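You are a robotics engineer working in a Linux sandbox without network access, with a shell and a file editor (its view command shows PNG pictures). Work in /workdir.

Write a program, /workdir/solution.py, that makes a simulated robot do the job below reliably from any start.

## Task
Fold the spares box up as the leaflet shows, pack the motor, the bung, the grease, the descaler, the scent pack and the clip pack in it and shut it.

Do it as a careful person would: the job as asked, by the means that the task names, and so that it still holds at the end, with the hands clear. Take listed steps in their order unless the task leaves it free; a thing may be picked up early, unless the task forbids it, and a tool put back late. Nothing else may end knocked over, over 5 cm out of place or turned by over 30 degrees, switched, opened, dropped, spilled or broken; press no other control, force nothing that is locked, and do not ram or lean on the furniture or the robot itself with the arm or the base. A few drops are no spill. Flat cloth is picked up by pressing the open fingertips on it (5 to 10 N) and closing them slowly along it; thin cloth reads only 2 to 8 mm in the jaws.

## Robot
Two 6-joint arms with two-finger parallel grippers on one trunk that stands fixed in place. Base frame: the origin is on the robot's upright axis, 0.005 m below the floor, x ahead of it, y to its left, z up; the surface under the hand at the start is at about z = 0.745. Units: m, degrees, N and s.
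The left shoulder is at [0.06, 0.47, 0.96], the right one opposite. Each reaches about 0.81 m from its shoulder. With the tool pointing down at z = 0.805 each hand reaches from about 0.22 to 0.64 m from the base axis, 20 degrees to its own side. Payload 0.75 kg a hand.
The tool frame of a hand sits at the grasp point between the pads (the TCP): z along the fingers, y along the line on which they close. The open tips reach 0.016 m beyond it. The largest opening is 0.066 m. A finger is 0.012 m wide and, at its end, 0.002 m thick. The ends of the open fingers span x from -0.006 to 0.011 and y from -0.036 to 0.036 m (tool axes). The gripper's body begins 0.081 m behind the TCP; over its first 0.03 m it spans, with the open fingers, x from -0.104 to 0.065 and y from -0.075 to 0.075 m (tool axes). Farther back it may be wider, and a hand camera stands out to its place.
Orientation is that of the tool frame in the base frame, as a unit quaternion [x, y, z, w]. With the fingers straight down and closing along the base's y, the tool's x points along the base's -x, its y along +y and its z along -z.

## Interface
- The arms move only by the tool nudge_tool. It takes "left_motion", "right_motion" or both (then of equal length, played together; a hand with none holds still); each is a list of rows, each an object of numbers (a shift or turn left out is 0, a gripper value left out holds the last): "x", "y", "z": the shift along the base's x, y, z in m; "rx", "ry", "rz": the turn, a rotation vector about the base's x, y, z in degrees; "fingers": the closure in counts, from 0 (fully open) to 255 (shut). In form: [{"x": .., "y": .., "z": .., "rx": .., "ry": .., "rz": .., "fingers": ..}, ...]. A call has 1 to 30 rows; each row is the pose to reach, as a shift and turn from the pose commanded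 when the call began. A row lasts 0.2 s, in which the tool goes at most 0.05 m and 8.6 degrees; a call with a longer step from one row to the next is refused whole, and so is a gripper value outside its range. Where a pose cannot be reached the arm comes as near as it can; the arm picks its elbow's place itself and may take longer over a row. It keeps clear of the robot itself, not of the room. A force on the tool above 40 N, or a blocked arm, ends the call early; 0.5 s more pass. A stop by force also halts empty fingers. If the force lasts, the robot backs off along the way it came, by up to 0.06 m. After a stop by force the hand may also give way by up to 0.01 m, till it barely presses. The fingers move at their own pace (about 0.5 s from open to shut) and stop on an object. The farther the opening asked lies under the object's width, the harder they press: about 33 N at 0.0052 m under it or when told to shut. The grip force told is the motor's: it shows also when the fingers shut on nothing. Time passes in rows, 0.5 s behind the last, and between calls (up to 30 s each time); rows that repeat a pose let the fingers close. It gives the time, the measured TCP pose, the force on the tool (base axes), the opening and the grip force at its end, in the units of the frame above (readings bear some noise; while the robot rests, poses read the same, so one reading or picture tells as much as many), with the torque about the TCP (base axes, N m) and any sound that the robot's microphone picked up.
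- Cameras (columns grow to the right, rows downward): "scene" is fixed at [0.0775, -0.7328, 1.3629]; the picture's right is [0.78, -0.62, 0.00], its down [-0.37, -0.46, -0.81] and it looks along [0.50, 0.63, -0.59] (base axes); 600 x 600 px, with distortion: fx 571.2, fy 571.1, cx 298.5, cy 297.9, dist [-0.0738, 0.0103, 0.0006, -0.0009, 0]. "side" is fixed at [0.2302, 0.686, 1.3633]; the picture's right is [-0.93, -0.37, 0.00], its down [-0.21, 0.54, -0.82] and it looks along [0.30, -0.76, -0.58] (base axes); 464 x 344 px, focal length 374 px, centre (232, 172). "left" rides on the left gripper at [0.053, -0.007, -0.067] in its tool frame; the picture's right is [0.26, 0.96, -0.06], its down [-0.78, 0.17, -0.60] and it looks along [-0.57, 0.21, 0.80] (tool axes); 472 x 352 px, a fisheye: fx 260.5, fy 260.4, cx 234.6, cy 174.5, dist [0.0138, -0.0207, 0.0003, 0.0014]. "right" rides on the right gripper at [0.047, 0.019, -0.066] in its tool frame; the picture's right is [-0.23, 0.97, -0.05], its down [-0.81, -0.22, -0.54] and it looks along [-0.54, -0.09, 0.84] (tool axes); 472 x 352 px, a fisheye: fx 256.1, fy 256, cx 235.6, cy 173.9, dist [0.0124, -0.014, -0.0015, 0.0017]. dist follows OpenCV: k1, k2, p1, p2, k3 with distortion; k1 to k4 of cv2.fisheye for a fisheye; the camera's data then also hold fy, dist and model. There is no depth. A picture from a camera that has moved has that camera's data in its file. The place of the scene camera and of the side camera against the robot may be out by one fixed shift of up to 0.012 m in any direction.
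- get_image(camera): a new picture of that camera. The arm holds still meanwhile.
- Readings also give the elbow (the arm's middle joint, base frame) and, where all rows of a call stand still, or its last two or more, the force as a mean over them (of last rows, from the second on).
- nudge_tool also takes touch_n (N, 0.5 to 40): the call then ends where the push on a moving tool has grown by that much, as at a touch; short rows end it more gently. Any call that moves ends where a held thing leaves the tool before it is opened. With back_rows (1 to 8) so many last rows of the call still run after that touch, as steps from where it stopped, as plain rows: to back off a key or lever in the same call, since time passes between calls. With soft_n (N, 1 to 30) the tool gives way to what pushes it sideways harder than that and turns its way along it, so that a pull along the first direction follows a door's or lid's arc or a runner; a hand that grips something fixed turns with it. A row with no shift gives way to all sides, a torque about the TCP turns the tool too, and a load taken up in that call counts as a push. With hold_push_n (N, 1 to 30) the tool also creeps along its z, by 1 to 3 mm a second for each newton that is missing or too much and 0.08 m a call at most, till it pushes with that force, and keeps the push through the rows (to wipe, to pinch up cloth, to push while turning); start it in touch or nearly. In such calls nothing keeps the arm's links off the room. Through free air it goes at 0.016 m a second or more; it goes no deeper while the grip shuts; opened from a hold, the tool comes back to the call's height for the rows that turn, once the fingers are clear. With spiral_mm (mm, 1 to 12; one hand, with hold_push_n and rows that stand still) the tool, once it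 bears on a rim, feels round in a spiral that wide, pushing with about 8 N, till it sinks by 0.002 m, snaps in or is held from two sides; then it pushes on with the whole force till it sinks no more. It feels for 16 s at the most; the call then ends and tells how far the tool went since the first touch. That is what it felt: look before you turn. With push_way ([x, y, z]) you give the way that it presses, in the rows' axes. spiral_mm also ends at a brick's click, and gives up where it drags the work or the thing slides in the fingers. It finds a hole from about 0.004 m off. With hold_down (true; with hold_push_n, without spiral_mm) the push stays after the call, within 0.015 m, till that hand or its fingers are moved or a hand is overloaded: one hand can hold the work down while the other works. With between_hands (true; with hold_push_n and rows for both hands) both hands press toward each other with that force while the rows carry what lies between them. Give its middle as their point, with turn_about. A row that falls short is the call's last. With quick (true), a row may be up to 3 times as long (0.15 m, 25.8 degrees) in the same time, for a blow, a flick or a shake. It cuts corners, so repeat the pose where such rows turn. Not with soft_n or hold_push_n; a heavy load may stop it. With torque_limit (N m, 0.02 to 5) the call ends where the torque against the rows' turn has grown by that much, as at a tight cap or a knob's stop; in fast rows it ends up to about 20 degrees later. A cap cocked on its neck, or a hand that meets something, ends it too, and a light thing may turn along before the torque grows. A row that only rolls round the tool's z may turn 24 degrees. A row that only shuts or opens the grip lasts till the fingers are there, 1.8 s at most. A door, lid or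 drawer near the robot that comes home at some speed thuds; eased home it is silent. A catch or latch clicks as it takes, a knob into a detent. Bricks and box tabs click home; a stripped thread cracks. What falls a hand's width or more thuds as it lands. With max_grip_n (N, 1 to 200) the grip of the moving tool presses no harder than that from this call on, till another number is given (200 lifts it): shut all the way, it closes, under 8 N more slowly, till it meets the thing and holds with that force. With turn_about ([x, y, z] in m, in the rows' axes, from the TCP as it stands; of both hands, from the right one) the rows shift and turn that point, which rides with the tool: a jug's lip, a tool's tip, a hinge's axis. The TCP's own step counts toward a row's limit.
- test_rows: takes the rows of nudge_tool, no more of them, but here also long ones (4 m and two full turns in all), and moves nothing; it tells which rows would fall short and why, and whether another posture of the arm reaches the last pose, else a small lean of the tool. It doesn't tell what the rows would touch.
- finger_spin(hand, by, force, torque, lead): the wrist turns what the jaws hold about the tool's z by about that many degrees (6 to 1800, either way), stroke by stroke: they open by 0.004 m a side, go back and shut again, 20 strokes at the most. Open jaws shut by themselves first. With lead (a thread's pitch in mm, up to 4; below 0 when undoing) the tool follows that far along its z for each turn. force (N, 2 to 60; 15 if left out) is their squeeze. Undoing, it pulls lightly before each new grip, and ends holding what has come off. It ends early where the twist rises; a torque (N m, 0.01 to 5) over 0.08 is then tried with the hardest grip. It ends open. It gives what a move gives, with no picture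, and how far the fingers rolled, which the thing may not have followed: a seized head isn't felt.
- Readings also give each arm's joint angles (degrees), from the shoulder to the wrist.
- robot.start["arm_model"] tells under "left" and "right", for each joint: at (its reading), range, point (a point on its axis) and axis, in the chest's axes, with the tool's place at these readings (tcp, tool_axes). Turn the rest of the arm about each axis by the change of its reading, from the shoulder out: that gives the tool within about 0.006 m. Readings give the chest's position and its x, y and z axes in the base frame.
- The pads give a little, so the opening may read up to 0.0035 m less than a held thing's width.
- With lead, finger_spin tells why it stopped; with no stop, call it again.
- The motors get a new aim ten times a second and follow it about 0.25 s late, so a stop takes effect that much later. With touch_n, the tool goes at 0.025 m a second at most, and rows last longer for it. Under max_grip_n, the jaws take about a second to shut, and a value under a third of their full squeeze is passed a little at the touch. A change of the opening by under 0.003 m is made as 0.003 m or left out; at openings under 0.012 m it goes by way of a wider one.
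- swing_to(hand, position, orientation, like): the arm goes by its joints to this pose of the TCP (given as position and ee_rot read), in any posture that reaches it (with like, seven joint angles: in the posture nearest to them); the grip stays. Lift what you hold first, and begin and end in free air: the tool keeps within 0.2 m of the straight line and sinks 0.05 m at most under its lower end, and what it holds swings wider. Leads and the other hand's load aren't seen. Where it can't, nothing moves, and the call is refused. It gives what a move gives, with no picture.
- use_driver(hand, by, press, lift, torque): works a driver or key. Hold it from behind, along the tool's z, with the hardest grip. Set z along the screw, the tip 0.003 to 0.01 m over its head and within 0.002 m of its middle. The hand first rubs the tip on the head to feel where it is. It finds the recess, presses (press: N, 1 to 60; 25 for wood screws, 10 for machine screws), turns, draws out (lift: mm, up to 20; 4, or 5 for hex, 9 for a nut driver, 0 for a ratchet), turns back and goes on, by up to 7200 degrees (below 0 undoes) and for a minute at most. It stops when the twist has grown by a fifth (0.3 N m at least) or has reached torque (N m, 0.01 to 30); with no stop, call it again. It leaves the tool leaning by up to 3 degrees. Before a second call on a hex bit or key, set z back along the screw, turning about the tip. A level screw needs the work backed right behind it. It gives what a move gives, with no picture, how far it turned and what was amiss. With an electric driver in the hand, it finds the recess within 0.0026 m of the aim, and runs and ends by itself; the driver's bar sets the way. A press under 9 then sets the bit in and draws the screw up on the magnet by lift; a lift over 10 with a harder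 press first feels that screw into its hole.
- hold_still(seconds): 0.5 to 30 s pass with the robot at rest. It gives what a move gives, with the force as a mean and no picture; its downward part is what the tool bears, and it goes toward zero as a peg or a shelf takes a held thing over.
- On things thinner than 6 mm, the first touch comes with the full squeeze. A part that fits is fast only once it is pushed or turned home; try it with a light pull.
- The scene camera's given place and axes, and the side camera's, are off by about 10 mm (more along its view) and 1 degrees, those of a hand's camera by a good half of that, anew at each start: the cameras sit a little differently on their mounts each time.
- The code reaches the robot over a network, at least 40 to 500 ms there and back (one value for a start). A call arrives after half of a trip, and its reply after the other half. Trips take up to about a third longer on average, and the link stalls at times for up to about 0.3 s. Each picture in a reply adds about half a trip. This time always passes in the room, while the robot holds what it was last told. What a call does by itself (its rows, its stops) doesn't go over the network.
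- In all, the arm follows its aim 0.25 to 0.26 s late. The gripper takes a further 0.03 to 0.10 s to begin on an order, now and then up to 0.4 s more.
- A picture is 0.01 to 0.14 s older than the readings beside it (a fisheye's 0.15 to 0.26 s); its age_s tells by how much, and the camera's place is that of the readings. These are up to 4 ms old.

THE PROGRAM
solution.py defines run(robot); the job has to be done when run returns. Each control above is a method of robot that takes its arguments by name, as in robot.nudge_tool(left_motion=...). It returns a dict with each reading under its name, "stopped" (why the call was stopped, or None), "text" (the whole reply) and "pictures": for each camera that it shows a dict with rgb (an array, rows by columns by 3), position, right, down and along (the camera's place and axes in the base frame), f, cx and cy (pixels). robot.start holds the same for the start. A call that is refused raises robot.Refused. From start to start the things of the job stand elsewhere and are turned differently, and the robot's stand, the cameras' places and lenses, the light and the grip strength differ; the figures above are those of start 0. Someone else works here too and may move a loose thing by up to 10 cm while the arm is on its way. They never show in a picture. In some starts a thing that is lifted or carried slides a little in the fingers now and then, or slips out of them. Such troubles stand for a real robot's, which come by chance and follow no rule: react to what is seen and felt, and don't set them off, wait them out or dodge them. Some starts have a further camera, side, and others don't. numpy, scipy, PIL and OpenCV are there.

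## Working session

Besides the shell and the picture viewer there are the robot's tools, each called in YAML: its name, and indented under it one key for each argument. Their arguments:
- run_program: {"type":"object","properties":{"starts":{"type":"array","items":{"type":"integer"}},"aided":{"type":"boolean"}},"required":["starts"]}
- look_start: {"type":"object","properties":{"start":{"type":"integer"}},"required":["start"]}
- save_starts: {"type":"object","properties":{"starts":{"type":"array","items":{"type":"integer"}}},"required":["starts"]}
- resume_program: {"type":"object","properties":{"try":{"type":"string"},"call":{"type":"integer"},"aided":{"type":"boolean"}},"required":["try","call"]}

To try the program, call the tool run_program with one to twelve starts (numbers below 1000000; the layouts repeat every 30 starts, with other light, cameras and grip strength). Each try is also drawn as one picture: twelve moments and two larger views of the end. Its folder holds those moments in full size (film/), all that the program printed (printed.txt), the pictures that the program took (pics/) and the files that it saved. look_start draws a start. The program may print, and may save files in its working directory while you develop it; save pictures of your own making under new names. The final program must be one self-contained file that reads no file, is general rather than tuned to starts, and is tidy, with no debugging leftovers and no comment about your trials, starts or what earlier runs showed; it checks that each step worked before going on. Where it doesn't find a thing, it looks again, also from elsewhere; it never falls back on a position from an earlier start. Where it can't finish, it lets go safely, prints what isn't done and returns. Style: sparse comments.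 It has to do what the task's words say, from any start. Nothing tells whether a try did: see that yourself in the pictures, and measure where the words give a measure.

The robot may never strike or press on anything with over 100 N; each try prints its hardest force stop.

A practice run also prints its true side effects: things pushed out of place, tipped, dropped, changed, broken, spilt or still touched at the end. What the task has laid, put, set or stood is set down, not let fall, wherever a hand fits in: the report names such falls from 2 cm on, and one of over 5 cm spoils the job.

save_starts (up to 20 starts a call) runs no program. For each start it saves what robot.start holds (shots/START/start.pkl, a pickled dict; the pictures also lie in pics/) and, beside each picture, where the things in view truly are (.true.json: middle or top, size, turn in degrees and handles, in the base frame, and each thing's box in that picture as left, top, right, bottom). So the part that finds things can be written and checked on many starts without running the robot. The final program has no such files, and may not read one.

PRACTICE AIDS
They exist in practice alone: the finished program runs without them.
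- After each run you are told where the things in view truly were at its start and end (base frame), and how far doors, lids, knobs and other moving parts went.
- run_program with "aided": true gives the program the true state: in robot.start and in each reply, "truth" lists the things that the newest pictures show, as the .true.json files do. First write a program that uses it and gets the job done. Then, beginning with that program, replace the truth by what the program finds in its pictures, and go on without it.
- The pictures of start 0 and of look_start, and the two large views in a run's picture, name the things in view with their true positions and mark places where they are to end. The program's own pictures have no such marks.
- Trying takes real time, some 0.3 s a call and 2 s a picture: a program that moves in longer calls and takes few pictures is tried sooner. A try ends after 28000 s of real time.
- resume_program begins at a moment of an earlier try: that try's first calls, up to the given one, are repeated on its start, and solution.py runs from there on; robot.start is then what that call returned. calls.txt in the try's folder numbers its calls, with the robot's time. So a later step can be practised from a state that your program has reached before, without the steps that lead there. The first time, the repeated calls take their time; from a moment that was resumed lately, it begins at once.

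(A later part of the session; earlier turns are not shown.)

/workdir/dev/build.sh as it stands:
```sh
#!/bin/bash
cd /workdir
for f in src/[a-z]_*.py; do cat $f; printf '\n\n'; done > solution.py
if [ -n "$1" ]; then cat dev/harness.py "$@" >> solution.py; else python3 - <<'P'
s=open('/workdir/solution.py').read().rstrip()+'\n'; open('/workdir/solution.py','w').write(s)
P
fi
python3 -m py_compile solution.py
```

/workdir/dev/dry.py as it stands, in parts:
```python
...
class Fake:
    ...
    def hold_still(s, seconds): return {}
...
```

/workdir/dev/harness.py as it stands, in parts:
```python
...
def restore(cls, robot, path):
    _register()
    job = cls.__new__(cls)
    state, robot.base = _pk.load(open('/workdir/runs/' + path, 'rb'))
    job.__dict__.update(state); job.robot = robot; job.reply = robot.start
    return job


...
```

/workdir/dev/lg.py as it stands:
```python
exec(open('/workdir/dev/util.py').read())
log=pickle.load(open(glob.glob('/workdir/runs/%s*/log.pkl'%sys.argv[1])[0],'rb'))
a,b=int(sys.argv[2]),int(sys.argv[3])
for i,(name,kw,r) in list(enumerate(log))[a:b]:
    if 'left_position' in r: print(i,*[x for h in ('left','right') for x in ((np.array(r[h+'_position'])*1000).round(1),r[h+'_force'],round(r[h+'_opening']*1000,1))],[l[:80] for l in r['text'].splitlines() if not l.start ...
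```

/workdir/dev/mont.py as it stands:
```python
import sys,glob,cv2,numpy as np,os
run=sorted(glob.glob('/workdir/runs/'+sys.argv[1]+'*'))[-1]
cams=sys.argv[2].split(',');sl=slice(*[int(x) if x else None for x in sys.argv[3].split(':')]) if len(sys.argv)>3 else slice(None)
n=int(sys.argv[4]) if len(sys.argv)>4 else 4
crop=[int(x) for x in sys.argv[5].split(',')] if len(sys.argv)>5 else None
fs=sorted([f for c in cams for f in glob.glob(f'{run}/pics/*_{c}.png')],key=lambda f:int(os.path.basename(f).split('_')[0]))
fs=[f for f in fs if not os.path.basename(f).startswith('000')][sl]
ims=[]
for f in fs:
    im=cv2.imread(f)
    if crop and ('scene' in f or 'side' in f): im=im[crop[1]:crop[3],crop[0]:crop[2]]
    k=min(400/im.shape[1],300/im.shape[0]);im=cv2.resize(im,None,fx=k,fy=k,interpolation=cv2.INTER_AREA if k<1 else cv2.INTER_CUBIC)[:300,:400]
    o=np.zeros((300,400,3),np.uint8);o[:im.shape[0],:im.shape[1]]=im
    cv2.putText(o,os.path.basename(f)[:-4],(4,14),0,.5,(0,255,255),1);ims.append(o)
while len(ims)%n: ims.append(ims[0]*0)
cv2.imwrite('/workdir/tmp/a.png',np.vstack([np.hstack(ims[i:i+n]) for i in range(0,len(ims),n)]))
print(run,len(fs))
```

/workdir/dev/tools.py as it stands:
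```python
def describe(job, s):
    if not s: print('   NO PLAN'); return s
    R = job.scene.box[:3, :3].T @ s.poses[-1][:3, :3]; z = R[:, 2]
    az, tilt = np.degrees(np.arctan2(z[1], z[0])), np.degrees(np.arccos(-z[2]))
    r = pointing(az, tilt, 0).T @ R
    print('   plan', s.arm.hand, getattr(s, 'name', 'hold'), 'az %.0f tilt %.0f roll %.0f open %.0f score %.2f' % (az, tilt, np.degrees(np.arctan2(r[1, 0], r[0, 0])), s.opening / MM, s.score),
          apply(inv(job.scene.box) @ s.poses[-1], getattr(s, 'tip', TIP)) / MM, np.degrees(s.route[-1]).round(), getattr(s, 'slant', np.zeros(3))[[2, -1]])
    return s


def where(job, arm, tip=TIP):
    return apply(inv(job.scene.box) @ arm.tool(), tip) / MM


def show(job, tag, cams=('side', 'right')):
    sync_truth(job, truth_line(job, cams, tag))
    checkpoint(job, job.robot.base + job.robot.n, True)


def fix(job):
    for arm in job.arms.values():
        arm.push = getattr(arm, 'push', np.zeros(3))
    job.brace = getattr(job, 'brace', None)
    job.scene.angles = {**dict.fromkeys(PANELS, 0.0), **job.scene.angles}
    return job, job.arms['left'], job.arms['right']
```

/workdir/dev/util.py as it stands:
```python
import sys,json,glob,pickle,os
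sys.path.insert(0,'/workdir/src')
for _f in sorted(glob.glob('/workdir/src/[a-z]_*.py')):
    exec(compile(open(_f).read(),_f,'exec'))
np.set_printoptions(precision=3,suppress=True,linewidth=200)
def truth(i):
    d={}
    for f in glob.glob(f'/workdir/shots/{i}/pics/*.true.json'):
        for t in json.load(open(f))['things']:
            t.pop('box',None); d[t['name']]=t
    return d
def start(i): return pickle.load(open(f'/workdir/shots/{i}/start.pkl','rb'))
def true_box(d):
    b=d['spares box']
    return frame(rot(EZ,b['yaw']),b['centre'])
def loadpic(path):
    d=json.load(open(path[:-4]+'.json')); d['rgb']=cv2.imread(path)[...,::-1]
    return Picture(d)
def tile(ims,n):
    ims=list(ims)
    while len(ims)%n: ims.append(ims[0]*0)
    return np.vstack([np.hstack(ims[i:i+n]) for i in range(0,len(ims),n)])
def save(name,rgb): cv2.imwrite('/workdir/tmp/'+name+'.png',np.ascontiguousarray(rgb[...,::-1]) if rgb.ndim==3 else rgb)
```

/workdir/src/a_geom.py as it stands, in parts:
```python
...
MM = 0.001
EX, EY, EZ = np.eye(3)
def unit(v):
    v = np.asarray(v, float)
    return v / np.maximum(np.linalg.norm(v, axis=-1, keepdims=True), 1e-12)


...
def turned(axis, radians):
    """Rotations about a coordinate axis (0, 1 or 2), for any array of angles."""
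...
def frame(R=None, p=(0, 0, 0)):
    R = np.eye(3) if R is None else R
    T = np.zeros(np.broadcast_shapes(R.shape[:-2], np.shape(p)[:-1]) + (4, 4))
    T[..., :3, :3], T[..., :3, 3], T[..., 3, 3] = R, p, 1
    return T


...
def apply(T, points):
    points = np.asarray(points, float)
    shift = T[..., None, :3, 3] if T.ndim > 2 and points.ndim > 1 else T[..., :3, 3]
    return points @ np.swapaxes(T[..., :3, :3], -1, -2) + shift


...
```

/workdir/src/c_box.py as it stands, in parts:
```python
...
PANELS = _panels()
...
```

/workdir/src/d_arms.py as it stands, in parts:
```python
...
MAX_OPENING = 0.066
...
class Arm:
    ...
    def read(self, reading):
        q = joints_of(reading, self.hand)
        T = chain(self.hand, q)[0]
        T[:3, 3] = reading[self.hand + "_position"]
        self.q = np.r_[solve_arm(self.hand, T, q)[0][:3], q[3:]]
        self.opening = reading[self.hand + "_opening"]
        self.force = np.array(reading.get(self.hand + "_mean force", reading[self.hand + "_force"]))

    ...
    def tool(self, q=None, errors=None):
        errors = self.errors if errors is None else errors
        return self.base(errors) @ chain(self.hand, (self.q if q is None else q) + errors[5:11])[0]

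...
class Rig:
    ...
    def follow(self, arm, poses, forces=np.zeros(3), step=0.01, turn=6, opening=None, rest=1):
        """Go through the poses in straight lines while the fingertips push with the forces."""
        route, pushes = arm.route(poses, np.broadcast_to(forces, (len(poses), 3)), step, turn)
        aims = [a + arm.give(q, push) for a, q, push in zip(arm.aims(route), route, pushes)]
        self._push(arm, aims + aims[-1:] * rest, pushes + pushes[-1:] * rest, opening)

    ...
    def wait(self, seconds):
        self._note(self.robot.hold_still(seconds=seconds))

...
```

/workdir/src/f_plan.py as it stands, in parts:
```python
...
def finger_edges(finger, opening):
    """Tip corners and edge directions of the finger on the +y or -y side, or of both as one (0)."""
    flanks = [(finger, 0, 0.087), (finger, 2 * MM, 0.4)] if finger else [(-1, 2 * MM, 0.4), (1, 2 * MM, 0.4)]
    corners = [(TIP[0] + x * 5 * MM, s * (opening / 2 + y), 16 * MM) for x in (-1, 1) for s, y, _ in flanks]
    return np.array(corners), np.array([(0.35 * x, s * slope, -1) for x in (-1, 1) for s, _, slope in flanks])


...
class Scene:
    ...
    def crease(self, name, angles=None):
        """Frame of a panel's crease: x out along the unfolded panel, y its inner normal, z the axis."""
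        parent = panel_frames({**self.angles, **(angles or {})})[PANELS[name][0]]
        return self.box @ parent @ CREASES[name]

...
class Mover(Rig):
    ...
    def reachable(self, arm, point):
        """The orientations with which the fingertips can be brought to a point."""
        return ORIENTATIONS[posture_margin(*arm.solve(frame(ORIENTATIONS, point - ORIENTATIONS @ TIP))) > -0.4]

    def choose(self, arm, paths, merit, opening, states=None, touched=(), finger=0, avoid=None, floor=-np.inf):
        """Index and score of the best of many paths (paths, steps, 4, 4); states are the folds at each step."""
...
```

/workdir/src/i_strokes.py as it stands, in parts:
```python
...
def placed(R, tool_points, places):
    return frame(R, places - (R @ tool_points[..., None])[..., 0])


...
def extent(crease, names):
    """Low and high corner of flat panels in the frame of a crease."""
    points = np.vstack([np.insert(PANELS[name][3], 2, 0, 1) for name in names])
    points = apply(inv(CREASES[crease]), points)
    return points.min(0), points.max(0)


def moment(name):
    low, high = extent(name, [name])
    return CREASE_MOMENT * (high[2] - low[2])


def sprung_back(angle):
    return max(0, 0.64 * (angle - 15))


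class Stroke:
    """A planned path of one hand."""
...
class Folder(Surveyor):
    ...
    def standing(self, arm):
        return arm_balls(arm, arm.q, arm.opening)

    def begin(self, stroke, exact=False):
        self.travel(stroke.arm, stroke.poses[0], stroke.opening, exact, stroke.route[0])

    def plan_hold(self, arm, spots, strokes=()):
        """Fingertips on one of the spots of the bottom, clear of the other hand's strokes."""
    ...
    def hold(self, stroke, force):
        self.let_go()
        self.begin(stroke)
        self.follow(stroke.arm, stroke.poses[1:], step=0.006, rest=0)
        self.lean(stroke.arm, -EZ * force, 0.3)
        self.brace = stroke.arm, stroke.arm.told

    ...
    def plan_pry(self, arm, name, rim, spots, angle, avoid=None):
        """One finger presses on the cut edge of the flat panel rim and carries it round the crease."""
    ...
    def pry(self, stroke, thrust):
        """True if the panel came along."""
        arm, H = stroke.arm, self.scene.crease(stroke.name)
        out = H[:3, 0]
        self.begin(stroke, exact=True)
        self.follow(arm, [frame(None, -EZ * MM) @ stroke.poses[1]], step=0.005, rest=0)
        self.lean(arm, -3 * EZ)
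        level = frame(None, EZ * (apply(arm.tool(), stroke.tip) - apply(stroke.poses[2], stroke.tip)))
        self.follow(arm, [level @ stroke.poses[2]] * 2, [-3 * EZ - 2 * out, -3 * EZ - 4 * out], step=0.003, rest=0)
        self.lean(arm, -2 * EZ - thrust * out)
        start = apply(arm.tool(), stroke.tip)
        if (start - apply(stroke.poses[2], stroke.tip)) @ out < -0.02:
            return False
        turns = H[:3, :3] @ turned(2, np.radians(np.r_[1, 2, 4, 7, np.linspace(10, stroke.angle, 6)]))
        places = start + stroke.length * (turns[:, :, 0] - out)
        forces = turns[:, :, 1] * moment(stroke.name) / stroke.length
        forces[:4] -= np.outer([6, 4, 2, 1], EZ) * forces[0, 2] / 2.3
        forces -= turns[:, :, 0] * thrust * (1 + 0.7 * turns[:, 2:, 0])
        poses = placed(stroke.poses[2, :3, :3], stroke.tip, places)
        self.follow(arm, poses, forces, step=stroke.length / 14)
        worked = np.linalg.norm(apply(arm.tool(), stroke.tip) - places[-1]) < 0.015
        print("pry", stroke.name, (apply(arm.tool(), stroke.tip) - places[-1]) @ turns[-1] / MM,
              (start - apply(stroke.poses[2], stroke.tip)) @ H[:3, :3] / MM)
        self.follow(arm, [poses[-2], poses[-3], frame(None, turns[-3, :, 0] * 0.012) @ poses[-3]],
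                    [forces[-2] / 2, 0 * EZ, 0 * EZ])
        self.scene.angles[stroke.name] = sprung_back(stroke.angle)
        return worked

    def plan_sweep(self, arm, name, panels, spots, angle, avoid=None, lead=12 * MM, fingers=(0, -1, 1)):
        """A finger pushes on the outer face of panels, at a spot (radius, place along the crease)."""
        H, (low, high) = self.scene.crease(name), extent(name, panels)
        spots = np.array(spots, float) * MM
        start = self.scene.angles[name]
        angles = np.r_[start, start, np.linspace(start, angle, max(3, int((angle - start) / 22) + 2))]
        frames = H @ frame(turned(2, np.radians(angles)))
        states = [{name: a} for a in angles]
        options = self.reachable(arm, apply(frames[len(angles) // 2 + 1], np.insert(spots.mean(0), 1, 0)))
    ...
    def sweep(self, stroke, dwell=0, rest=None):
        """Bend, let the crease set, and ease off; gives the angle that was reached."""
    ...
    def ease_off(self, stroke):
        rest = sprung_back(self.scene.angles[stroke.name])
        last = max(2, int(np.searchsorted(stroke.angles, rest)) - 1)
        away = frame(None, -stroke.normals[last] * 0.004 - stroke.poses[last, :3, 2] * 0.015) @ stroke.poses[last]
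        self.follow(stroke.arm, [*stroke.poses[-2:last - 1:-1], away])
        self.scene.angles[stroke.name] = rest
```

View /workdir/runs/019_start21/film.png

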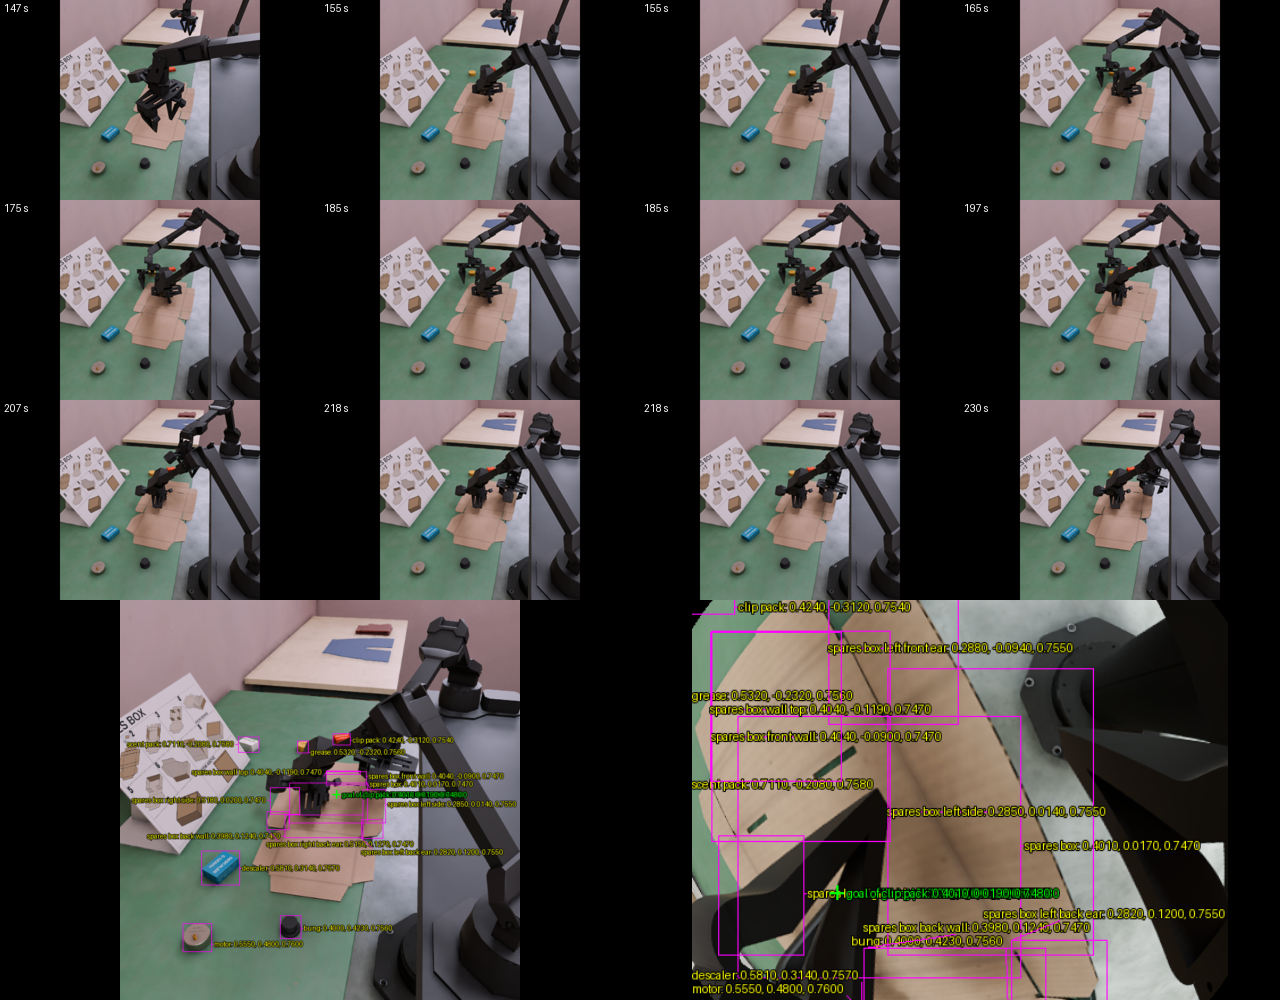

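```bash
cd /workdir && python3 - <<'P'
s=open('src/i_strokes.py').read()
s=s.replace("[-3 * EZ - 2 * out, -3 * EZ - 4 * out]","[-3 * EZ - 1.5 * out, -3 * EZ - 0.7 * thrust * out]")
s=s.replace("        forces[:4] -= np.outer([6, 4, 2, 1], EZ) * forces[0, 2] / 2.3\n","        forces[:4] -= np.outer([3, 2, 1, 0.5], EZ)\n")
s=s.replace('''    def plan_sweep(''','''    def plan_wedge(self, arm, ear, angle, avoid=None):
        """One finger slides in under a raised ear as far as the side wall, and lifts that."""
        name = PANELS[ear][0]
        H = self.scene.crease(name)
        end = extent(name, [ear])
        end = np.sign(end[0][2]) * np.sort(np.abs([end[0][2], end[1][2]]))
        inward, floor = -np.sign(end[0]) * EZ, 0.5 * MM
        angles = np.linspace(0, angle, 4)
        under = np.array([40 * MM, floor, end[0]]) + inward * 4 * MM
        before = np.array([30 * MM, floor, end[1]]) - inward * 10 * MM
        steps = np.vstack([before + EY * 0.012, before, turned(2, np.radians(angles)) @ under])
        states = [{name: a} for a in [0, 0, *angles]]
        options = self.reachable(arm, apply(H, under))
        best = None
        for finger in (-1, 1):
            face = options @ unit([0, -finger, -0.087]) @ H[:3, :3]
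            way = options[:, :, 2] @ H[:3, :3]
            usable = (face[:, 1] > 0.7) & (way @ inward > 0.55)
            R, face, way = options[usable], face[usable], way[usable]
            corners = finger_edges(finger, MAX_OPENING)[0]
            tips = corners.mean(0) + R[:, 2] * (R[:, 2] @ (corners - corners.mean(0)).T).min(1)[:, None]
            paths = placed(R[:, None], tips[:, None], apply(H, steps))
            merit = 4 * (face[:, 1] - 1) - 3 * way[:, 0] ** 2
            i, score = self.choose(arm, paths, merit, MAX_OPENING, states, ("table", *PANELS), finger, avoid,
                                   best.score if best else -np.inf)
            if i is not None:
                best = Stroke(arm, paths[i], MAX_OPENING, score, name=name, states=states, tip=tips[i], angle=angle,
                              normals=(H[:3, :3] @ turned(2, np.radians(angles)))[:, :, 1])
        return best

    def wedge(self, stroke):
        arm = stroke.arm
        self.begin(stroke, exact=True)
        self.follow(arm, stroke.poses[1:3], step=0.005, rest=0)
        self.follow(arm, stroke.poses[3:], stroke.normals[1:] * moment(stroke.name) / 0.036, step=0.004)
        print("wedge", (apply(arm.tool(), stroke.tip) - apply(stroke.poses[-1], stroke.tip)) / MM)
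        out = frame(None, (stroke.poses[1] - stroke.poses[2])[:3, 3])
        self.follow(arm, [stroke.poses[-2], stroke.poses[-3], out @ stroke.poses[-3]])
        self.scene.angles[stroke.name] = sprung_back(stroke.angle)

    def plan_sweep(''')
open('src/i_strokes.py','w').write(s)
P
cat > dev/e11.py <<'E'
def experiment(robot):
    job, L, R = fix(restore(Folder, robot, '007_start21/ck_cal.pkl'))
    group = lambda s: [('side', s), ('front ear', s), ('back ear', s)]
    plans = [job.plan_wedge(R, ('front ear', s), 55) for s in (1, -1)]
    job.hold(describe(job, job.plan_hold(L, [(0, 0), (0, 20), (0, 45)], plans)), 24)
    for s in (1, -1):
        ear = ('front ear', s)
        st = describe(job, job.plan_pry(R, ear, ear, [-s * 115], 33, job.standing(L)))
        job.pry(st, 4)
        show(job, 'pried')
        st = describe(job, job.plan_wedge(R, ear, 55, job.standing(L)))
        job.wedge(st)
        show(job, 'wedged')
E
dev/build.sh dev/tools.py dev/e11.py && python3 dev/dry.py 007_start21 51 2>&1 | tail -30
```

```text
   plan left hold az -96 tilt 50 roll -45 open 0 score -0.80 [ 1.9 -2.6  6. ] [-40.  50.  85. -72.  45.  76.] [0. 0.]
   plan right ('front ear', 1) az 31 tilt 20 roll 30 open 66 score -0.01 [ 115.  -128.4   31.6] [41. 44. 74. -4. 41. 47.] [0. 0.]
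pry ('front ear', 1) [ 0.1 -0.2  0.2] [ 0.2 -2.   0.2]
pried #53 box None 
   plan right ('side', 1) az 82 tilt 60 roll -90 open 66 score -0.72 [114.1 -74.   33.1] [ 29.  46.  88.  95.  40. 146.] [0. 0.]
wedge [-0.1 -0.  -0. ]
wedged #55 box None 
   plan right ('front ear', -1) az 106 tilt 10 roll 105 open 66 score -0.01 [-115.  -128.4   31.6] [ 57.  28. 104.  13.  40.  50.] [0. 0.]
pry ('front ear', -1) [ 0.1 -0.2  0.1] [ 0.2 -1.8  0.2]
pried #57 box None 
   plan right ('side', -1) az 93 tilt 60 roll 90 open 66 score -0.48 [-114.1  -74.    33.1] [ 47.  30. 125. -57. -46. 114.] [0. 0.]
  !! posture right -0.6 [ 38.4  29.7 136.4 -57.3 -55.2 102.2]
wedge [-0.2 -0.2 -0.2]
wedged #59 box None 
real time 1
```

resume_program:
  try: "007_start21"
  call: 51
  aided: true

```text
start 21: the program ran to its end; ended at 265 s after 47 calls; force stops 0; side effects: spares is still touched; picture: runs/020_start21/film.png
truly, at the start (base frame, m): spares box middle [0.398, 0.012, 0.747], turned -2.0 degrees; motor middle [0.555, 0.48, 0.76], turned 17.0 degrees; spares box inside top [0.398, 0.013, 0.748], turned -2.0 degrees; bung middle [0.4, 0.423, 0.756], turned 64.0 degrees; grease middle [0.532, -0.232, 0.756], turned 166.0 degrees; descaler middle [0.581, 0.314, 0.757], turned 69.0 degrees; scent pack middle [0.711, -0.208, 0.758], turned 161.0 degrees; clip pack middle [0.424, -0.312, 0.754], turned -153.0 degrees; spares box wall top middle [0.392, -0.124, 0.747], turned to -0.0 degrees (shut 90.0, open 0.0); spares box front wall middle [0.393, -0.096, 0.747], turned to -0.0 degrees (shut 90.0, open 0.0); spares box left front ear middle [0.277, -0.091, 0.747], turned to -0.0 degrees (shut 90.0, open 0.0); spares box inner wall middle [0.391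, -0.153, 0.747], turned to -0.0 degrees (shut 90.0, open 0.0); spares box left side middle [0.28, 0.016, 0.747], turned to -0.0 degrees (shut 90.0, open 0.0); spares box left back ear middle [0.285, 0.123, 0.747], turned to 0.0 degrees (shut 90.0, open 0.0); spares box left lid wing middle [0.299, 0.228, 0.747], turned to 0.0 degrees (shut 90.0, open 0.0); spares box right front ear middle [0.51, -0.1, 0.747], turned to -0.0 degrees (shut 90.0, open 0.0)
truly, at the end (base frame, m): spares box middle [0.399, 0.012, 0.747], turned -2.0 degrees; motor middle [0.555, 0.48, 0.76], turned 17.0 degrees; spares box inside top [0.399, 0.014, 0.748], turned -2.0 degrees; bung middle [0.4, 0.423, 0.756], turned 64.0 degrees; grease middle [0.542, -0.232, 0.756], turned 173.0 degrees; descaler middle [0.581, 0.314, 0.757], turned 69.0 degrees; scent pack middle [0.711, -0.208, 0.758], turned 161.0 degrees; clip pack middle [0.424, -0.312, 0.754], turned -153.0 degrees; spares box left front ear middle [0.284, -0.09, 0.765], turned to 16.6 degrees (shut 90.0, open 0.0); spares box back wall middle [0.403, 0.119, 0.747], turned to 0.0 degrees (shut 90.0, open 0.0); spares box right side middle [0.514, 0.008, 0.757], turned to 24.6 degrees (shut 90.0, open 0.0); spares box front wall middle [0.395, -0.095, 0.747], turned to 0.0 degrees (shut 90.0, open 0.0); spares box left side middle [0.284, 0.016, 0.758], turned to 24.7 degrees (shut 90.0, open 0.0); spares box wall top middle [0.394, -0.124, 0.747], turned to -0.0 degrees (shut 90.0, open 0.0); spares box inner wall middle [0.393, -0.152, 0.747], turned to -0.0 degrees (shut 90.0, open 0.0); spares box right back ear middle [0.517, 0.115, 0.757], turned to 0.0 degrees (shut 90.0, open 0.0)
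truly, parts that move: spares box wall top turns from 90 (shut) to 0 (open) degrees: -0 at the start, -0 to -0 on the way, -0 at the end; spares box front wall turns from 90 (shut) to 0 (open) degrees: -0 at the start, -0 to -0 on the way, 0 at the end; spares box left front ear turns from 90 (shut) to 0 (open) degrees: -0 at the start, -0 to 36 on the way, 16.6 at the end; spares box inner wall turns from 90 (shut) to 0 (open) degrees: -0 at the start, -0 to -0 on the way, -0 at the end; spares box left side turns from 90 (shut) to 0 (open) degrees: -0 at the start, -0 to 52.3 on the way, 24.7 at the end; spares box left back ear turns from 90 (shut) to 0 (open) degrees: 0 at the start, 0 to 0 on the way, 0 at the end; spares box left lid wing turns from 90 (shut) to 0 (open) degrees: 0 at the start, 0 to 0 on the way, 0 at the end; spares box right front ear turns from 90 (shut) to 0 (open) degrees: -0 at the start, -0 to 39.7 on the way, 18.6 at the end
   plan left hold az -96 tilt 50 roll -45 open 0 score -0.80 [ 1.9 -2.6  6. ] [-40.  50.  85. -72.  45.  76.] [0. 0.]
   plan right ('front ear', 1) az 31 tilt 20 roll 30 open 66 score -0.01 [ 115.  -128.4   31.6] [41. 44. 74. -4. 41. 47.] [0. 0.]
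pry ('front ear', 1) [-1.   4.2 -0.7] [-0.1  1.4  0.8]
pried #66 box (([-0.4,6.2,1.4]),1,0) RFear=14
   plan right ('side', 1) az 81 tilt 60 roll -90 open 66 score -0.72 [114.1 -74.   33.1] [ 29.  46.  88.  95.  40. 146.] [0. 0.]
wedge [ 3.9 -8.7 -5.2]
wedged #76 box (([-0.4,5.6,1.4]),1,0) RFear=19 Rside=25
   plan right ('front ear', -1) az 106 tilt 10 roll 105 open 66 score -0.01 [-115.  -128.4   31.6] [ 57.  28. 104.  13.  40.  50.] [0. 0.]
pry ('front ear', -1) [-0.2 -0.7  0. ] [0.8 1.9 0.4]
pried #89 box (([0.6,5.6,1.4]),1,0) LFear=11 RFear=19 Rside=25
   plan right ('side', -1) az 93 tilt 60 roll 90 open 66 score -0.48 [-114.1  -74.    33.1] [ 47.  30. 125. -57. -46. 114.] [0. 0.]
wedge [-3.2 -5.6 -9.3]
wedged #98 box (([-0.4,5.6,1.4]),1,0) LFear=17 Lside=25 RFear=19 Rside=25
real time 140
```

```bash
cd /workdir && cat > dev/e12.py <<'E'
def experiment(robot):
    job, L, R = fix(restore(Folder, robot, '020_start21/ck_98.pkl'))
    group = lambda s: [('side', s), ('front ear', s), ('back ear', s)]
    plans = [job.plan_sweep(R, ('side', s), group(s), [(44, s * 30), (44, s * 60)], 136) for s in (1, -1)]
    job.hold(describe(job, job.plan_hold(L, [(0, 20), (0, 45), (0, 68)], plans)), 24)
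    for s in (-1, 1):
        st = describe(job, job.plan_sweep(R, ('side', s), group(s), [(44, s * 30), (44, s * 60)], 136, job.standing(L)))
        job.sweep(st, 0 if s > 0 else 30)
        if s < 0: job.wait(30)
        else:
            show(job, 'bent', ('right',))
            job.follow(R, st.poses[-1:], st.normals[-1] * 8)
        show(job, 'bent', ('right',))
        job.ease_off(st)
        show(job, 'free')
E
dev/build.sh dev/tools.py dev/e12.py && python3 dev/dry.py 020_start21 98 2>&1 | tail -30
```

```text
   plan left hold az -102 tilt 40 roll -0 open 0 score -0.85 [-0.7 16.9  5.6] [-41.  48.  83. -52.  46. 107.] [0. 0.]
   plan right ('side', -1) az 85 tilt 70 roll -45 open 66 score -1.77 [-65.6 -60.   36.4] [ 40.  38. 119. -49. -56. -27.] [0.4 0.2]
  !! gaps right 122 2
sweep ('side', -1) 136 [ 1.8 -0.1 -1.9]
bent #99 box None 
free #101 box None 
   plan right ('side', 1) az 102 tilt 50 roll 15 open 66 score -2.09 [ 63.6 -60.   34.3] [  33.   44.   90.   72.   47. -103.] [0.9 0. ]
  !! posture right -0.52 [ 27.4  60.6  58.6  61.9  56.7 -91.4]
sweep ('side', 1) 136 [-1.8  0.1 -1.9]
bent #102 box None 
bent #103 box None 
free #105 box None 
real time 2
```

resume_program:
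  try: "020_start21"
  call: 98
  aided: true

```text
start 21: the program ran to its end; ended at 370 s after 17 calls; force stops 0; side effects: none; picture: runs/021_start21/film.png
truly, at the start (base frame, m): spares box middle [0.398, 0.012, 0.747], turned -2.0 degrees; motor middle [0.555, 0.48, 0.76], turned 17.0 degrees; spares box inside top [0.398, 0.013, 0.748], turned -2.0 degrees; bung middle [0.4, 0.423, 0.756], turned 64.0 degrees; grease middle [0.532, -0.232, 0.756], turned 166.0 degrees; descaler middle [0.581, 0.314, 0.757], turned 69.0 degrees; scent pack middle [0.711, -0.208, 0.758], turned 161.0 degrees; clip pack middle [0.424, -0.312, 0.754], turned -153.0 degrees; spares box wall top middle [0.392, -0.124, 0.747], turned to -0.0 degrees (shut 90.0, open 0.0); spares box front wall middle [0.393, -0.096, 0.747], turned to -0.0 degrees (shut 90.0, open 0.0); spares box left front ear middle [0.277, -0.091, 0.747], turned to -0.0 degrees (shut 90.0, open 0.0); spares box inner wall middle [0.391, -0.153, 0.747], turned to -0.0 degrees (shut 90.0, open 0.0); spares box left side middle [0.28, 0.016, 0.747], turned to -0.0 degrees (shut 90.0, open 0.0); spares box left back ear middle [0.285, 0.123, 0.747], turned to 0.0 degrees (shut 90.0, open 0.0); spares box left lid wing middle [0.299, 0.228, 0.747], turned to 0.0 degrees (shut 90.0, open 0.0); spares box right front ear middle [0.51, -0.1, 0.747], turned to -0.0 degrees (shut 90.0, open 0.0)
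truly, at the end (base frame, m): spares box middle [0.423, 0.016, 0.747], turned 3.0 degrees; motor middle [0.555, 0.48, 0.76], turned 17.0 degrees; spares box inside top [0.423, 0.017, 0.748], turned 3.0 degrees; bung middle [0.4, 0.423, 0.756], turned 64.0 degrees; grease middle [0.542, -0.232, 0.756], turned 173.0 degrees; descaler middle [0.581, 0.314, 0.757], turned 69.0 degrees; scent pack middle [0.711, -0.208, 0.758], turned 161.0 degrees; clip pack middle [0.424, -0.312, 0.754], turned -153.0 degrees; spares box left side middle [0.321, 0.01, 0.77], turned to 67.3 degrees (shut 90.0, open 0.0); spares box back wall middle [0.416, 0.123, 0.747], turned to 0.0 degrees (shut 90.0, open 0.0); spares box left front ear middle [0.331, -0.097, 0.772], turned to 6.6 degrees (shut 90.0, open 0.0); spares box left back ear middle [0.315, 0.116, 0.77], turned to -1.1 degrees (shut 90.0, open 0.0); spares box front wall middle [0.429, -0.092, 0.747], turned to 0.0 degrees (shut 90.0, open 0.0); spares box right side middle [0.537, 0.022, 0.757], turned to 24.3 degrees (shut 90.0, open 0.0); spares box right back ear middle [0.531, 0.129, 0.757], turned to 0.0 degrees (shut 90.0, open 0.0); spares box wall top middle [0.431, -0.12, 0.747], turned to -0.1 degrees (shut 90.0, open 0.0)
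truly, parts that move: spares box wall top turns from 90 (shut) to 0 (open) degrees: -0 at the start, -0.1 to 3.9 on the way, -0.1 at the end; spares box front wall turns from 90 (shut) to 0 (open) degrees: -0 at the start, -5.8 to -0 on the way, 0 at the end; spares box left front ear turns from 90 (shut) to 0 (open) degrees: -0 at the start, -0 to 36 on the way, 6.6 at the end; spares box inner wall turns from 90 (shut) to 0 (open) degrees: -0 at the start, -0 to 0.6 on the way, 0.6 at the end; spares box left side turns from 90 (shut) to 0 (open) degrees: -0 at the start, -0 to 118.3 on the way, 67.3 at the end; spares box left back ear turns from 90 (shut) to 0 (open) degrees: 0 at the start, -1.1 to 0 on the way, -1.1 at the end; spares box left lid wing turns from 90 (shut) to 0 (open) degrees: 0 at the start, 0 to 0 on the way, 0 at the end; spares box right front ear turns from 90 (shut) to 0 (open) degrees: -0 at the start, -0 to 39.7 on the way, 18.6 at the end
   plan left hold az -102 tilt 40 roll -0 open 0 score -0.85 [-0.7 16.9  5.6] [-41.  48.  83. -52.  46. 107.] [0. 0.]
   plan right ('side', -1) az 85 tilt 70 roll -45 open 66 score -1.77 [-65.6 -60.   36.4] [ 40.  38. 119. -49. -56. -27.] [0.4 0.2]
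sweep ('side', -1) 118 [ 1.8 -0.1 -1.9]
sweep ('side', -1) 120 [ 2.5 -0.1 -2.6]
sweep ('side', -1) 121 [ 3.2 -0.2 -3.4]
bent #111 box (([23.6,8.6,1.4]),6,0) Iwall=1 LBear=-1 LFear=7 Lside=70 Rside=24
free #114 box (([-0.4,6.6,1.4]),1,0) LBear=-1 LFear=7 Lside=67 Rside=24
   plan right ('side', 1) az 88 tilt 60 roll 15 open 66 score -4.29 [ 64.2 -60.   34.9] [  32.   47.   90.   91.   46. -114.] [1. 0.]
Traceback (most recent call last):
  File "solution.py", line 1189, in run
    experiment(r)
    ~~~~~~~~~~^^^
  File "solution.py", line 1279, in experiment
    job.sweep(st, 0 if s > 0 else 30)
    ~~~~~~~~~^^^^^^^^^^^^^^^^^^^^^^^^
  File "solution.py", line 1132, in sweep
    self.begin(stroke)
    ~~~~~~~~~~^^^^^^^^
  File "solution.py", line 969, in begin
    self.travel(stroke.arm, stroke.poses[0], stroke.opening, exact, stroke.route[0])
    ~~~~~~~~~~~^^^^^^^^^^^^^^^^^^^^^^^^^^^^^^^^^^^^^^^^^^^^^^^^^^^^^^^^^^^^^^^^^^^^^
  File "solution.py", line 835, in travel
    self.send({arm: arm.aims(route[1:] + route[-1:] * 2)}, None if opening == arm.asked else {arm: [opening]})
    ~~~~~~~~~^^^^^^^^^^^^^^^^^^^^^^^^^^^^^^^^^^^^^^^^^^^^^^^^^^^^^^^^^^^^^^^^^^^^^^^^^^^^^^^^^^^^^^^^^^^^^^^^^
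  File "solution.py", line 467, in send
    raise Trouble(self.reply["stopped"] or "a move fell short" + self.reply["text"][-400:])
devstate.Trouble: a move fell shortangles: [52.9, 38.7, 0.0, 129.8, -36.3, -64.1, -37.4]
right_elbow: [0.2009, -0.2839, 1.1571]
right hand out of reach, approached as far as the arm can: row 1 (row 1: the arm would meet the robot's body; short by 0.02 m and 2.0 degrees)
right joints allow a turn about the tool's z of: [0.0, -30.0]
chest position: [0.0, -0.0001, 0.9601]
chest axes: [[1.0, 0.0, 0.0], [0.0, 1.0, 0.0], [0.0, 0.0, 1.0]]

real time 110
```

```bash
cd /workdir && python3 dev/lg.py 021 0 32; python3 dev/mont.py 021 right,side,left : 3
```

```text
0 [397.2  15.  758.7] [0.3, -0.2, 24.9] 0.0 [ 276.7 -126.2  806.4] [3.0, 2.5, -5.8] 65.9 ['taken']
1 [395.3  14.9 774.1] [6.5, -5.2, -5.0] 0.0 [ 276.7 -126.2  806.4] [2.4, 3.9, -6.7] 65.9 
2 [394.8  33.7 777.4] [-0.8, 1.6, -3.6] 0.0 [ 276.7 -126.2  806.4] [1.3, 3.7, -5.9] 65.9 
3 [392.6  35.5 760.5] [0.9, -0.2, 4.9] 0.0 [ 276.7 -126.2  806.4] [2.7, 3.2, -6.8] 65.9 
4 [392.7  35.7 760.3] [-1.4, 2.7, 24.7] 0.0 [ 276.7 -126.2  806.4] [2.4, 3.7, -5.2] 65.9 
5 [392.8  35.7 760.2] [-0.8, 2.1, 25.5] 0.0 [ 308.4 -153.3  999.6] [-3.4, -3.2, 0.8] 65.9 
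6 [392.8  35.6 760.2] [-2.4, 2.0, 25.5] 0.0 [261.9 -49.1 788.3] [-1.9, -2.2, 4.6] 65.9 
7 [393.5  35.3 761.3] [-0.8, 2.6, 27.5] 0.0 [334.6 -47.5 822.1] [-16.8, -8.3, 12.9] 65.9 
8 [393.7  35.3 761.4] [0.8, 1.4, 27.2] 0.0 [336.  -47.4 822. ] [-14.2, -3.7, 10.5] 65.9 
9 [393.9  35.3 761.5] [-0.7, 1.9, 27.0] 0.0 [337.2 -47.6 821.8] [-13.9, -3.0, 9.9] 65.9 
10 [394.1  35.6 761.4] [0.4, 1.7, 26.7] 0.0 [339.4 -47.7 820.9] [-12.5, -1.0, 9.4] 65.9 
11 [394.8  36.5 760.8] [-3.3, 2.2, 0.8] 0.0 [339.2 -48.2 819.4] [-0.3, 0.4, -0.2] 65.9 
12 [394.8  36.5 760.8] [-3.1, 2.3, 0.7] 0.0 [339.2 -48.2 819.4] [0.1, 0.1, -0.1] 65.9 
14 [394.8  36.5 760.8] [-2.6, 2.8, 1.0] 0.0 [248.6 -44.6 805.4] [1.3, 3.5, -6.6] 65.9 
17 [394.8  36.5 760.8] [-2.5, 1.8, 0.7] 0.0 [248.5 -44.6 806.7] [1.1, 2.2, -7.0] 65.9 
/workdir/runs/021_start21 4
```

View /workdir/runs/021_start21/film.png

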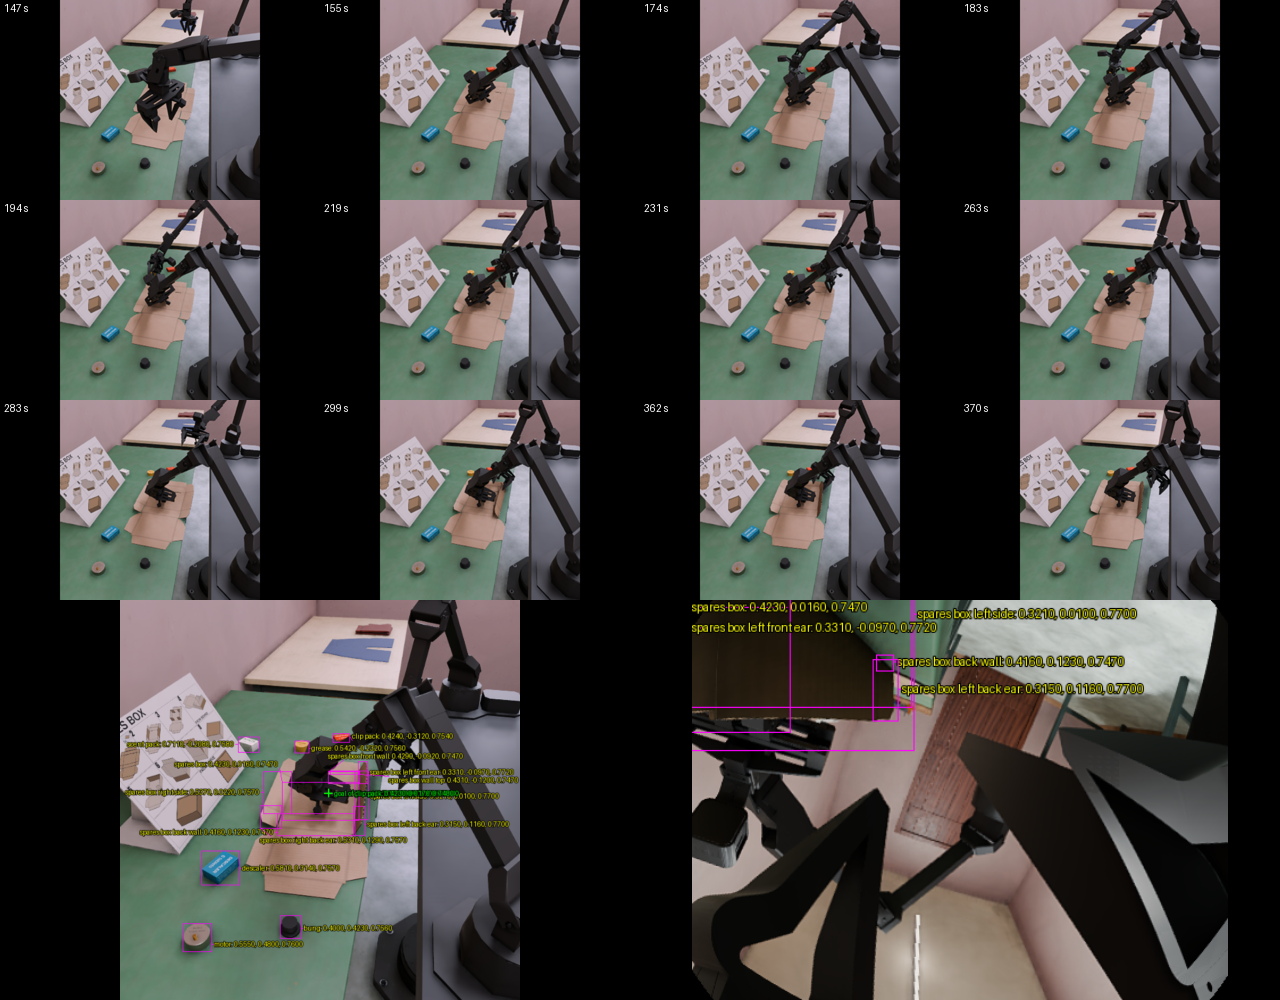

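```bash
cd /workdir && python3 - <<'P'
import pickle,glob
log=pickle.load(open('runs/021_start21/log.pkl','rb'))
print(log[11][0],log[11][2]['text'])
for f in sorted(glob.glob('runs/01*/log.pkl')):
    log=pickle.load(open(f,'rb'))
    for i,(n,kw,r) in enumerate(log):
        if n=='hold_still':
            j=i-1
            while 'left_force' not in log[j][2]: j-=1
            print(f,i,kw,log[j][2]['left_force'],r['left_force'],log[j][2]['right_force'],r['right_force'])
P
```

```text
hold_still time_s: 330.6
left_position: [0.3948, 0.0365, 0.7608]
left_ee_rot: [0.779, 0.536, -0.26, 0.198]
left_force: [-3.3, 2.2, 0.8]
left_mean force: [-2.73, 2.31, 0.73]
left_wrist_torque: [-0.02, -0.07, 0.08]
left_opening: 0.0
left_gripper_force: 0.2
left_joint angles: [40.3, 48.3, 0.0, 82.9, 52.4, 46.1, -107.5]
left_elbow: [0.261, 0.3, 1.1148]
right_position: [0.3392, -0.0482, 0.8194]
right_ee_rot: [0.729, -0.352, -0.2, -0.551]
right_force: [-0.3, 0.4, -0.2]
right_mean force: [0.0, -0.05, -0.16]
right_wrist_torque: [0.05, -0.04, 0.09]
right_opening: 0.0659
right_gripper_force: 0.1
right_joint angles: [42.0, 38.3, 0.0, 118.9, -50.3, -55.9, -26.0]
right_elbow: [0.233, -0.3141, 1.1579]
chest position: [0.0, -0.0001, 0.9601]
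chest axes: [[1.0, 0.0, 0.0], [0.0, 1.0, 0.0], [0.0, 0.0, 1.0]]
runs/010_start21/log.pkl 61 {'seconds': 15} [-1.5, 1.7, 12.0] [-1.4, 1.1, 12.7] [4.7, 3.2, -3.3] [3.5, 3.8, -4.4]
runs/012_start21/log.pkl 67 {'seconds': 30} [0.4, -2.5, 31.2] [0.7, -2.4, 30.6] [-6.8, -4.1, 3.8] [-7.3, -3.5, 2.7]
runs/013_start21/log.pkl 18 {'seconds': 10} [0.3, -1.0, 30.6] [-0.3, -1.6, 32.0] [8.7, 1.7, -6.1] [7.8, 2.7, -6.0]
runs/013_start21/log.pkl 50 {'seconds': 20} [0.2, -2.1, 30.0] [0.0, -2.9, 30.3] [-1.8, 0.2, -4.1] [-1.0, 0.8, -5.1]
runs/016_start21/log.pkl 19 {'seconds': 10} [-2.8, 0.9, 27.7] [-4.0, 2.1, 28.4] [1.3, -0.8, 5.5] [-0.1, -1.9, 6.4]
```

```bash
cd /workdir && sed -n 105,112p runs/021_start21/calls.txt | cut -c1-150; cat > dev/e13.py <<'E'
def experiment(robot):
    for i in range(14):
        r = robot.hold_still(seconds=3)
        print(r['time_s'], r['left_position'], r['left_mean force'], r['right_position'], r['right_mean force'], r['stopped'])
E
dev/build.sh dev/tools.py dev/e13.py
```

```text
105 293.9 s nudge_tool
106 295.8 s nudge_tool
107 297.4 s nudge_tool
108 299.0 s nudge_tool
109 330.6 s hold_still
110 361.6 s hold_still
111 362.1 s get_image
112 366.4 s nudge_tool
```

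resume_program:
  try: "021_start21"
  call: 108

```text
start 21: the program ran to its end; ended at 356 s after 14 calls; force stops 0; side effects: spares left side is still touched; picture: runs/022_start21/film.png
truly, at the start (base frame, m): spares box middle [0.398, 0.012, 0.747], turned -2.0 degrees; motor middle [0.555, 0.48, 0.76], turned 17.0 degrees; spares box inside top [0.398, 0.013, 0.748], turned -2.0 degrees; bung middle [0.4, 0.423, 0.756], turned 64.0 degrees; grease middle [0.532, -0.232, 0.756], turned 166.0 degrees; descaler middle [0.581, 0.314, 0.757], turned 69.0 degrees; scent pack middle [0.711, -0.208, 0.758], turned 161.0 degrees; clip pack middle [0.424, -0.312, 0.754], turned -153.0 degrees; spares box wall top middle [0.392, -0.124, 0.747], turned to -0.0 degrees (shut 90.0, open 0.0); spares box front wall middle [0.393, -0.096, 0.747], turned to -0.0 degrees (shut 90.0, open 0.0); spares box left front ear middle [0.277, -0.091, 0.747], turned to -0.0 degrees (shut 90.0, open 0.0); spares box inner wall middle [0.391, -0.153, 0.747], turned to -0.0 degrees (shut 90.0, open 0.0); spares box left side middle [0.28, 0.016, 0.747], turned to -0.0 degrees (shut 90.0, open 0.0); spares box left back ear middle [0.285, 0.123, 0.747], turned to 0.0 degrees (shut 90.0, open 0.0); spares box left lid wing middle [0.299, 0.228, 0.747], turned to 0.0 degrees (shut 90.0, open 0.0); spares box right front ear middle [0.51, -0.1, 0.747], turned to -0.0 degrees (shut 90.0, open 0.0)
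truly, at the end (base frame, m): spares box middle [0.422, 0.015, 0.747], turned 3.0 degrees; motor middle [0.555, 0.48, 0.76], turned 17.0 degrees; spares box inside top [0.422, 0.017, 0.748], turned 3.0 degrees; bung middle [0.4, 0.423, 0.756], turned 64.0 degrees; grease middle [0.542, -0.232, 0.756], turned 173.0 degrees; descaler middle [0.581, 0.314, 0.757], turned 69.0 degrees; scent pack middle [0.711, -0.208, 0.758], turned 161.0 degrees; clip pack middle [0.424, -0.312, 0.754], turned -153.0 degrees; spares box left front ear middle [0.332, -0.097, 0.772], turned to 6.6 degrees (shut 90.0, open 0.0); spares box left side middle [0.323, 0.01, 0.771], turned to 70.5 degrees (shut 90.0, open 0.0); spares box back wall middle [0.416, 0.123, 0.747], turned to 0.0 degrees (shut 90.0, open 0.0); spares box left back ear middle [0.316, 0.116, 0.771], turned to -1.1 degrees (shut 90.0, open 0.0); spares box front wall middle [0.429, -0.092, 0.747], turned to 0.0 degrees (shut 90.0, open 0.0); spares box wall top middle [0.43, -0.12, 0.747], turned to -0.1 degrees (shut 90.0, open 0.0); spares box right side middle [0.537, 0.022, 0.757], turned to 24.3 degrees (shut 90.0, open 0.0); spares box inner wall middle [0.432, -0.149, 0.747], turned to 0.6 degrees (shut 90.0, open 0.0)
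truly, parts that move: spares box wall top turns from 90 (shut) to 0 (open) degrees: -0 at the start, -0.1 to 3.9 on the way, -0.1 at the end; spares box front wall turns from 90 (shut) to 0 (open) degrees: -0 at the start, -5.8 to -0 on the way, 0 at the end; spares box left front ear turns from 90 (shut) to 0 (open) degrees: -0 at the start, -0 to 16.6 on the way, 6.6 at the end; spares box inner wall turns from 90 (shut) to 0 (open) degrees: -0 at the start, -0 to 0.6 on the way, 0.6 at the end; spares box left side turns from 90 (shut) to 0 (open) degrees: -0 at the start, -0 to 118.3 on the way, 70.5 at the end; spares box left back ear turns from 90 (shut) to 0 (open) degrees: 0 at the start, -1.1 to 0 on the way, -1.1 at the end; spares box left lid wing turns from 90 (shut) to 0 (open) degrees: 0 at the start, 0 to 0 on the way, 0 at the end; spares box right front ear turns from 90 (shut) to 0 (open) degrees: -0 at the start, -0 to 18.6 on the way, 18.6 at the end
303.6 [0.3949, 0.0365, 0.7607] [-2.66, 2.36, 0.88] [0.3391, -0.0478, 0.8193] [0.03, -0.01, -0.37] None
307.6 [0.3949, 0.0365, 0.7607] [-2.62, 2.15, 0.81] [0.3391, -0.0478, 0.8193] [0.02, -0.05, -0.1] None
311.6 [0.3949, 0.0365, 0.7607] [-2.76, 2.42, 0.64] [0.3391, -0.0478, 0.8193] [-0.09, -0.01, -0.27] None
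315.6 [0.3949, 0.0365, 0.7607] [-2.67, 2.2, 0.64] [0.3391, -0.0478, 0.8193] [0.0, 0.0, -0.28] None
319.6 [0.3949, 0.0365, 0.7607] [-2.81, 2.34, 0.71] [0.3391, -0.0478, 0.8193] [-0.09, -0.08, -0.29] None
323.6 [0.3949, 0.0365, 0.7607] [-2.72, 2.34, 0.81] [0.3391, -0.0478, 0.8193] [0.0, 0.06, -0.3] None
327.6 [0.3949, 0.0365, 0.7607] [-2.65, 2.38, 0.56] [0.3391, -0.0478, 0.8193] [0.04, 0.02, -0.14] None
331.8 [0.3949, 0.0365, 0.7607] [-2.87, 2.34, 0.73] [0.3391, -0.0478, 0.8193] [0.08, -0.19, -0.17] None
335.7 [0.3949, 0.0365, 0.7607] [-2.66, 2.44, 0.72] [0.3391, -0.0478, 0.8193] [-0.02, -0.06, -0.12] None
339.8 [0.3949, 0.0365, 0.7607] [-2.66, 2.19, 0.84] [0.3391, -0.0478, 0.8193] [0.14, -0.13, -0.22] None
343.8 [0.3949, 0.0365, 0.7607] [-2.66, 2.28, 0.66] [0.3391, -0.0478, 0.8193] [0.13, 0.06, -0.18] None
347.8 [0.3949, 0.0365, 0.7607] [-2.55, 2.18, 0.76] [0.3391, -0.0478, 0.8193] [-0.15, 0.07, 0.01] None
352.0 [0.3949, 0.0365, 0.7607] [-2.71, 2.31, 0.8] [0.3391, -0.0478, 0.8193] [-0.24, -0.06, -0.1] None
356.0 [0.3949, 0.0365, 0.7607] [-2.6, 2.33, 0.71] [0.3391, -0.0478, 0.8193] [0.11, -0.11, -0.18] None
real time 68
```

```bash
cd /workdir && python3 - <<'P'
import pickle,numpy as np
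log=pickle.load(open('runs/021_start21/log.pkl','rb'))
for i in (8,9,10): print({k:round(v,4) for k,v in log[i][1]['right_motion'][-1].items()})
P
cat > dev/e13.py <<'E'
def experiment(robot):
    log=_pk.load(open('/workdir/runs/021_start21/log.pkl','rb'))
    def p(r): print(r['time_s'], r['left_position'], r['left_force'], r['right_position'], r['right_force'], r['stopped'])
    for i in (8, 9, 10):
        p(robot.hold_still(seconds=5))
        p(robot.nudge_tool(**log[i][1]))
    for i in range(3):
        p(robot.nudge_tool(right_motion=[{}] * 8))
    p(robot.hold_still(seconds=1))
E
dev/build.sh dev/tools.py dev/e13.py
```

```text
{'x': 0.0041, 'y': -0.0028, 'z': -0.0017, 'rx': -0.4977, 'ry': -0.4898, 'rz': -0.6463}
{'x': 0.003, 'y': -0.0026, 'z': -0.0014, 'rx': -0.2899, 'ry': 0.092, 'rz': -0.5291}
{'x': 0.003, 'y': -0.0026, 'z': -0.0014, 'rx': -0.2894, 'ry': 0.0941, 'rz': -0.5288}
```

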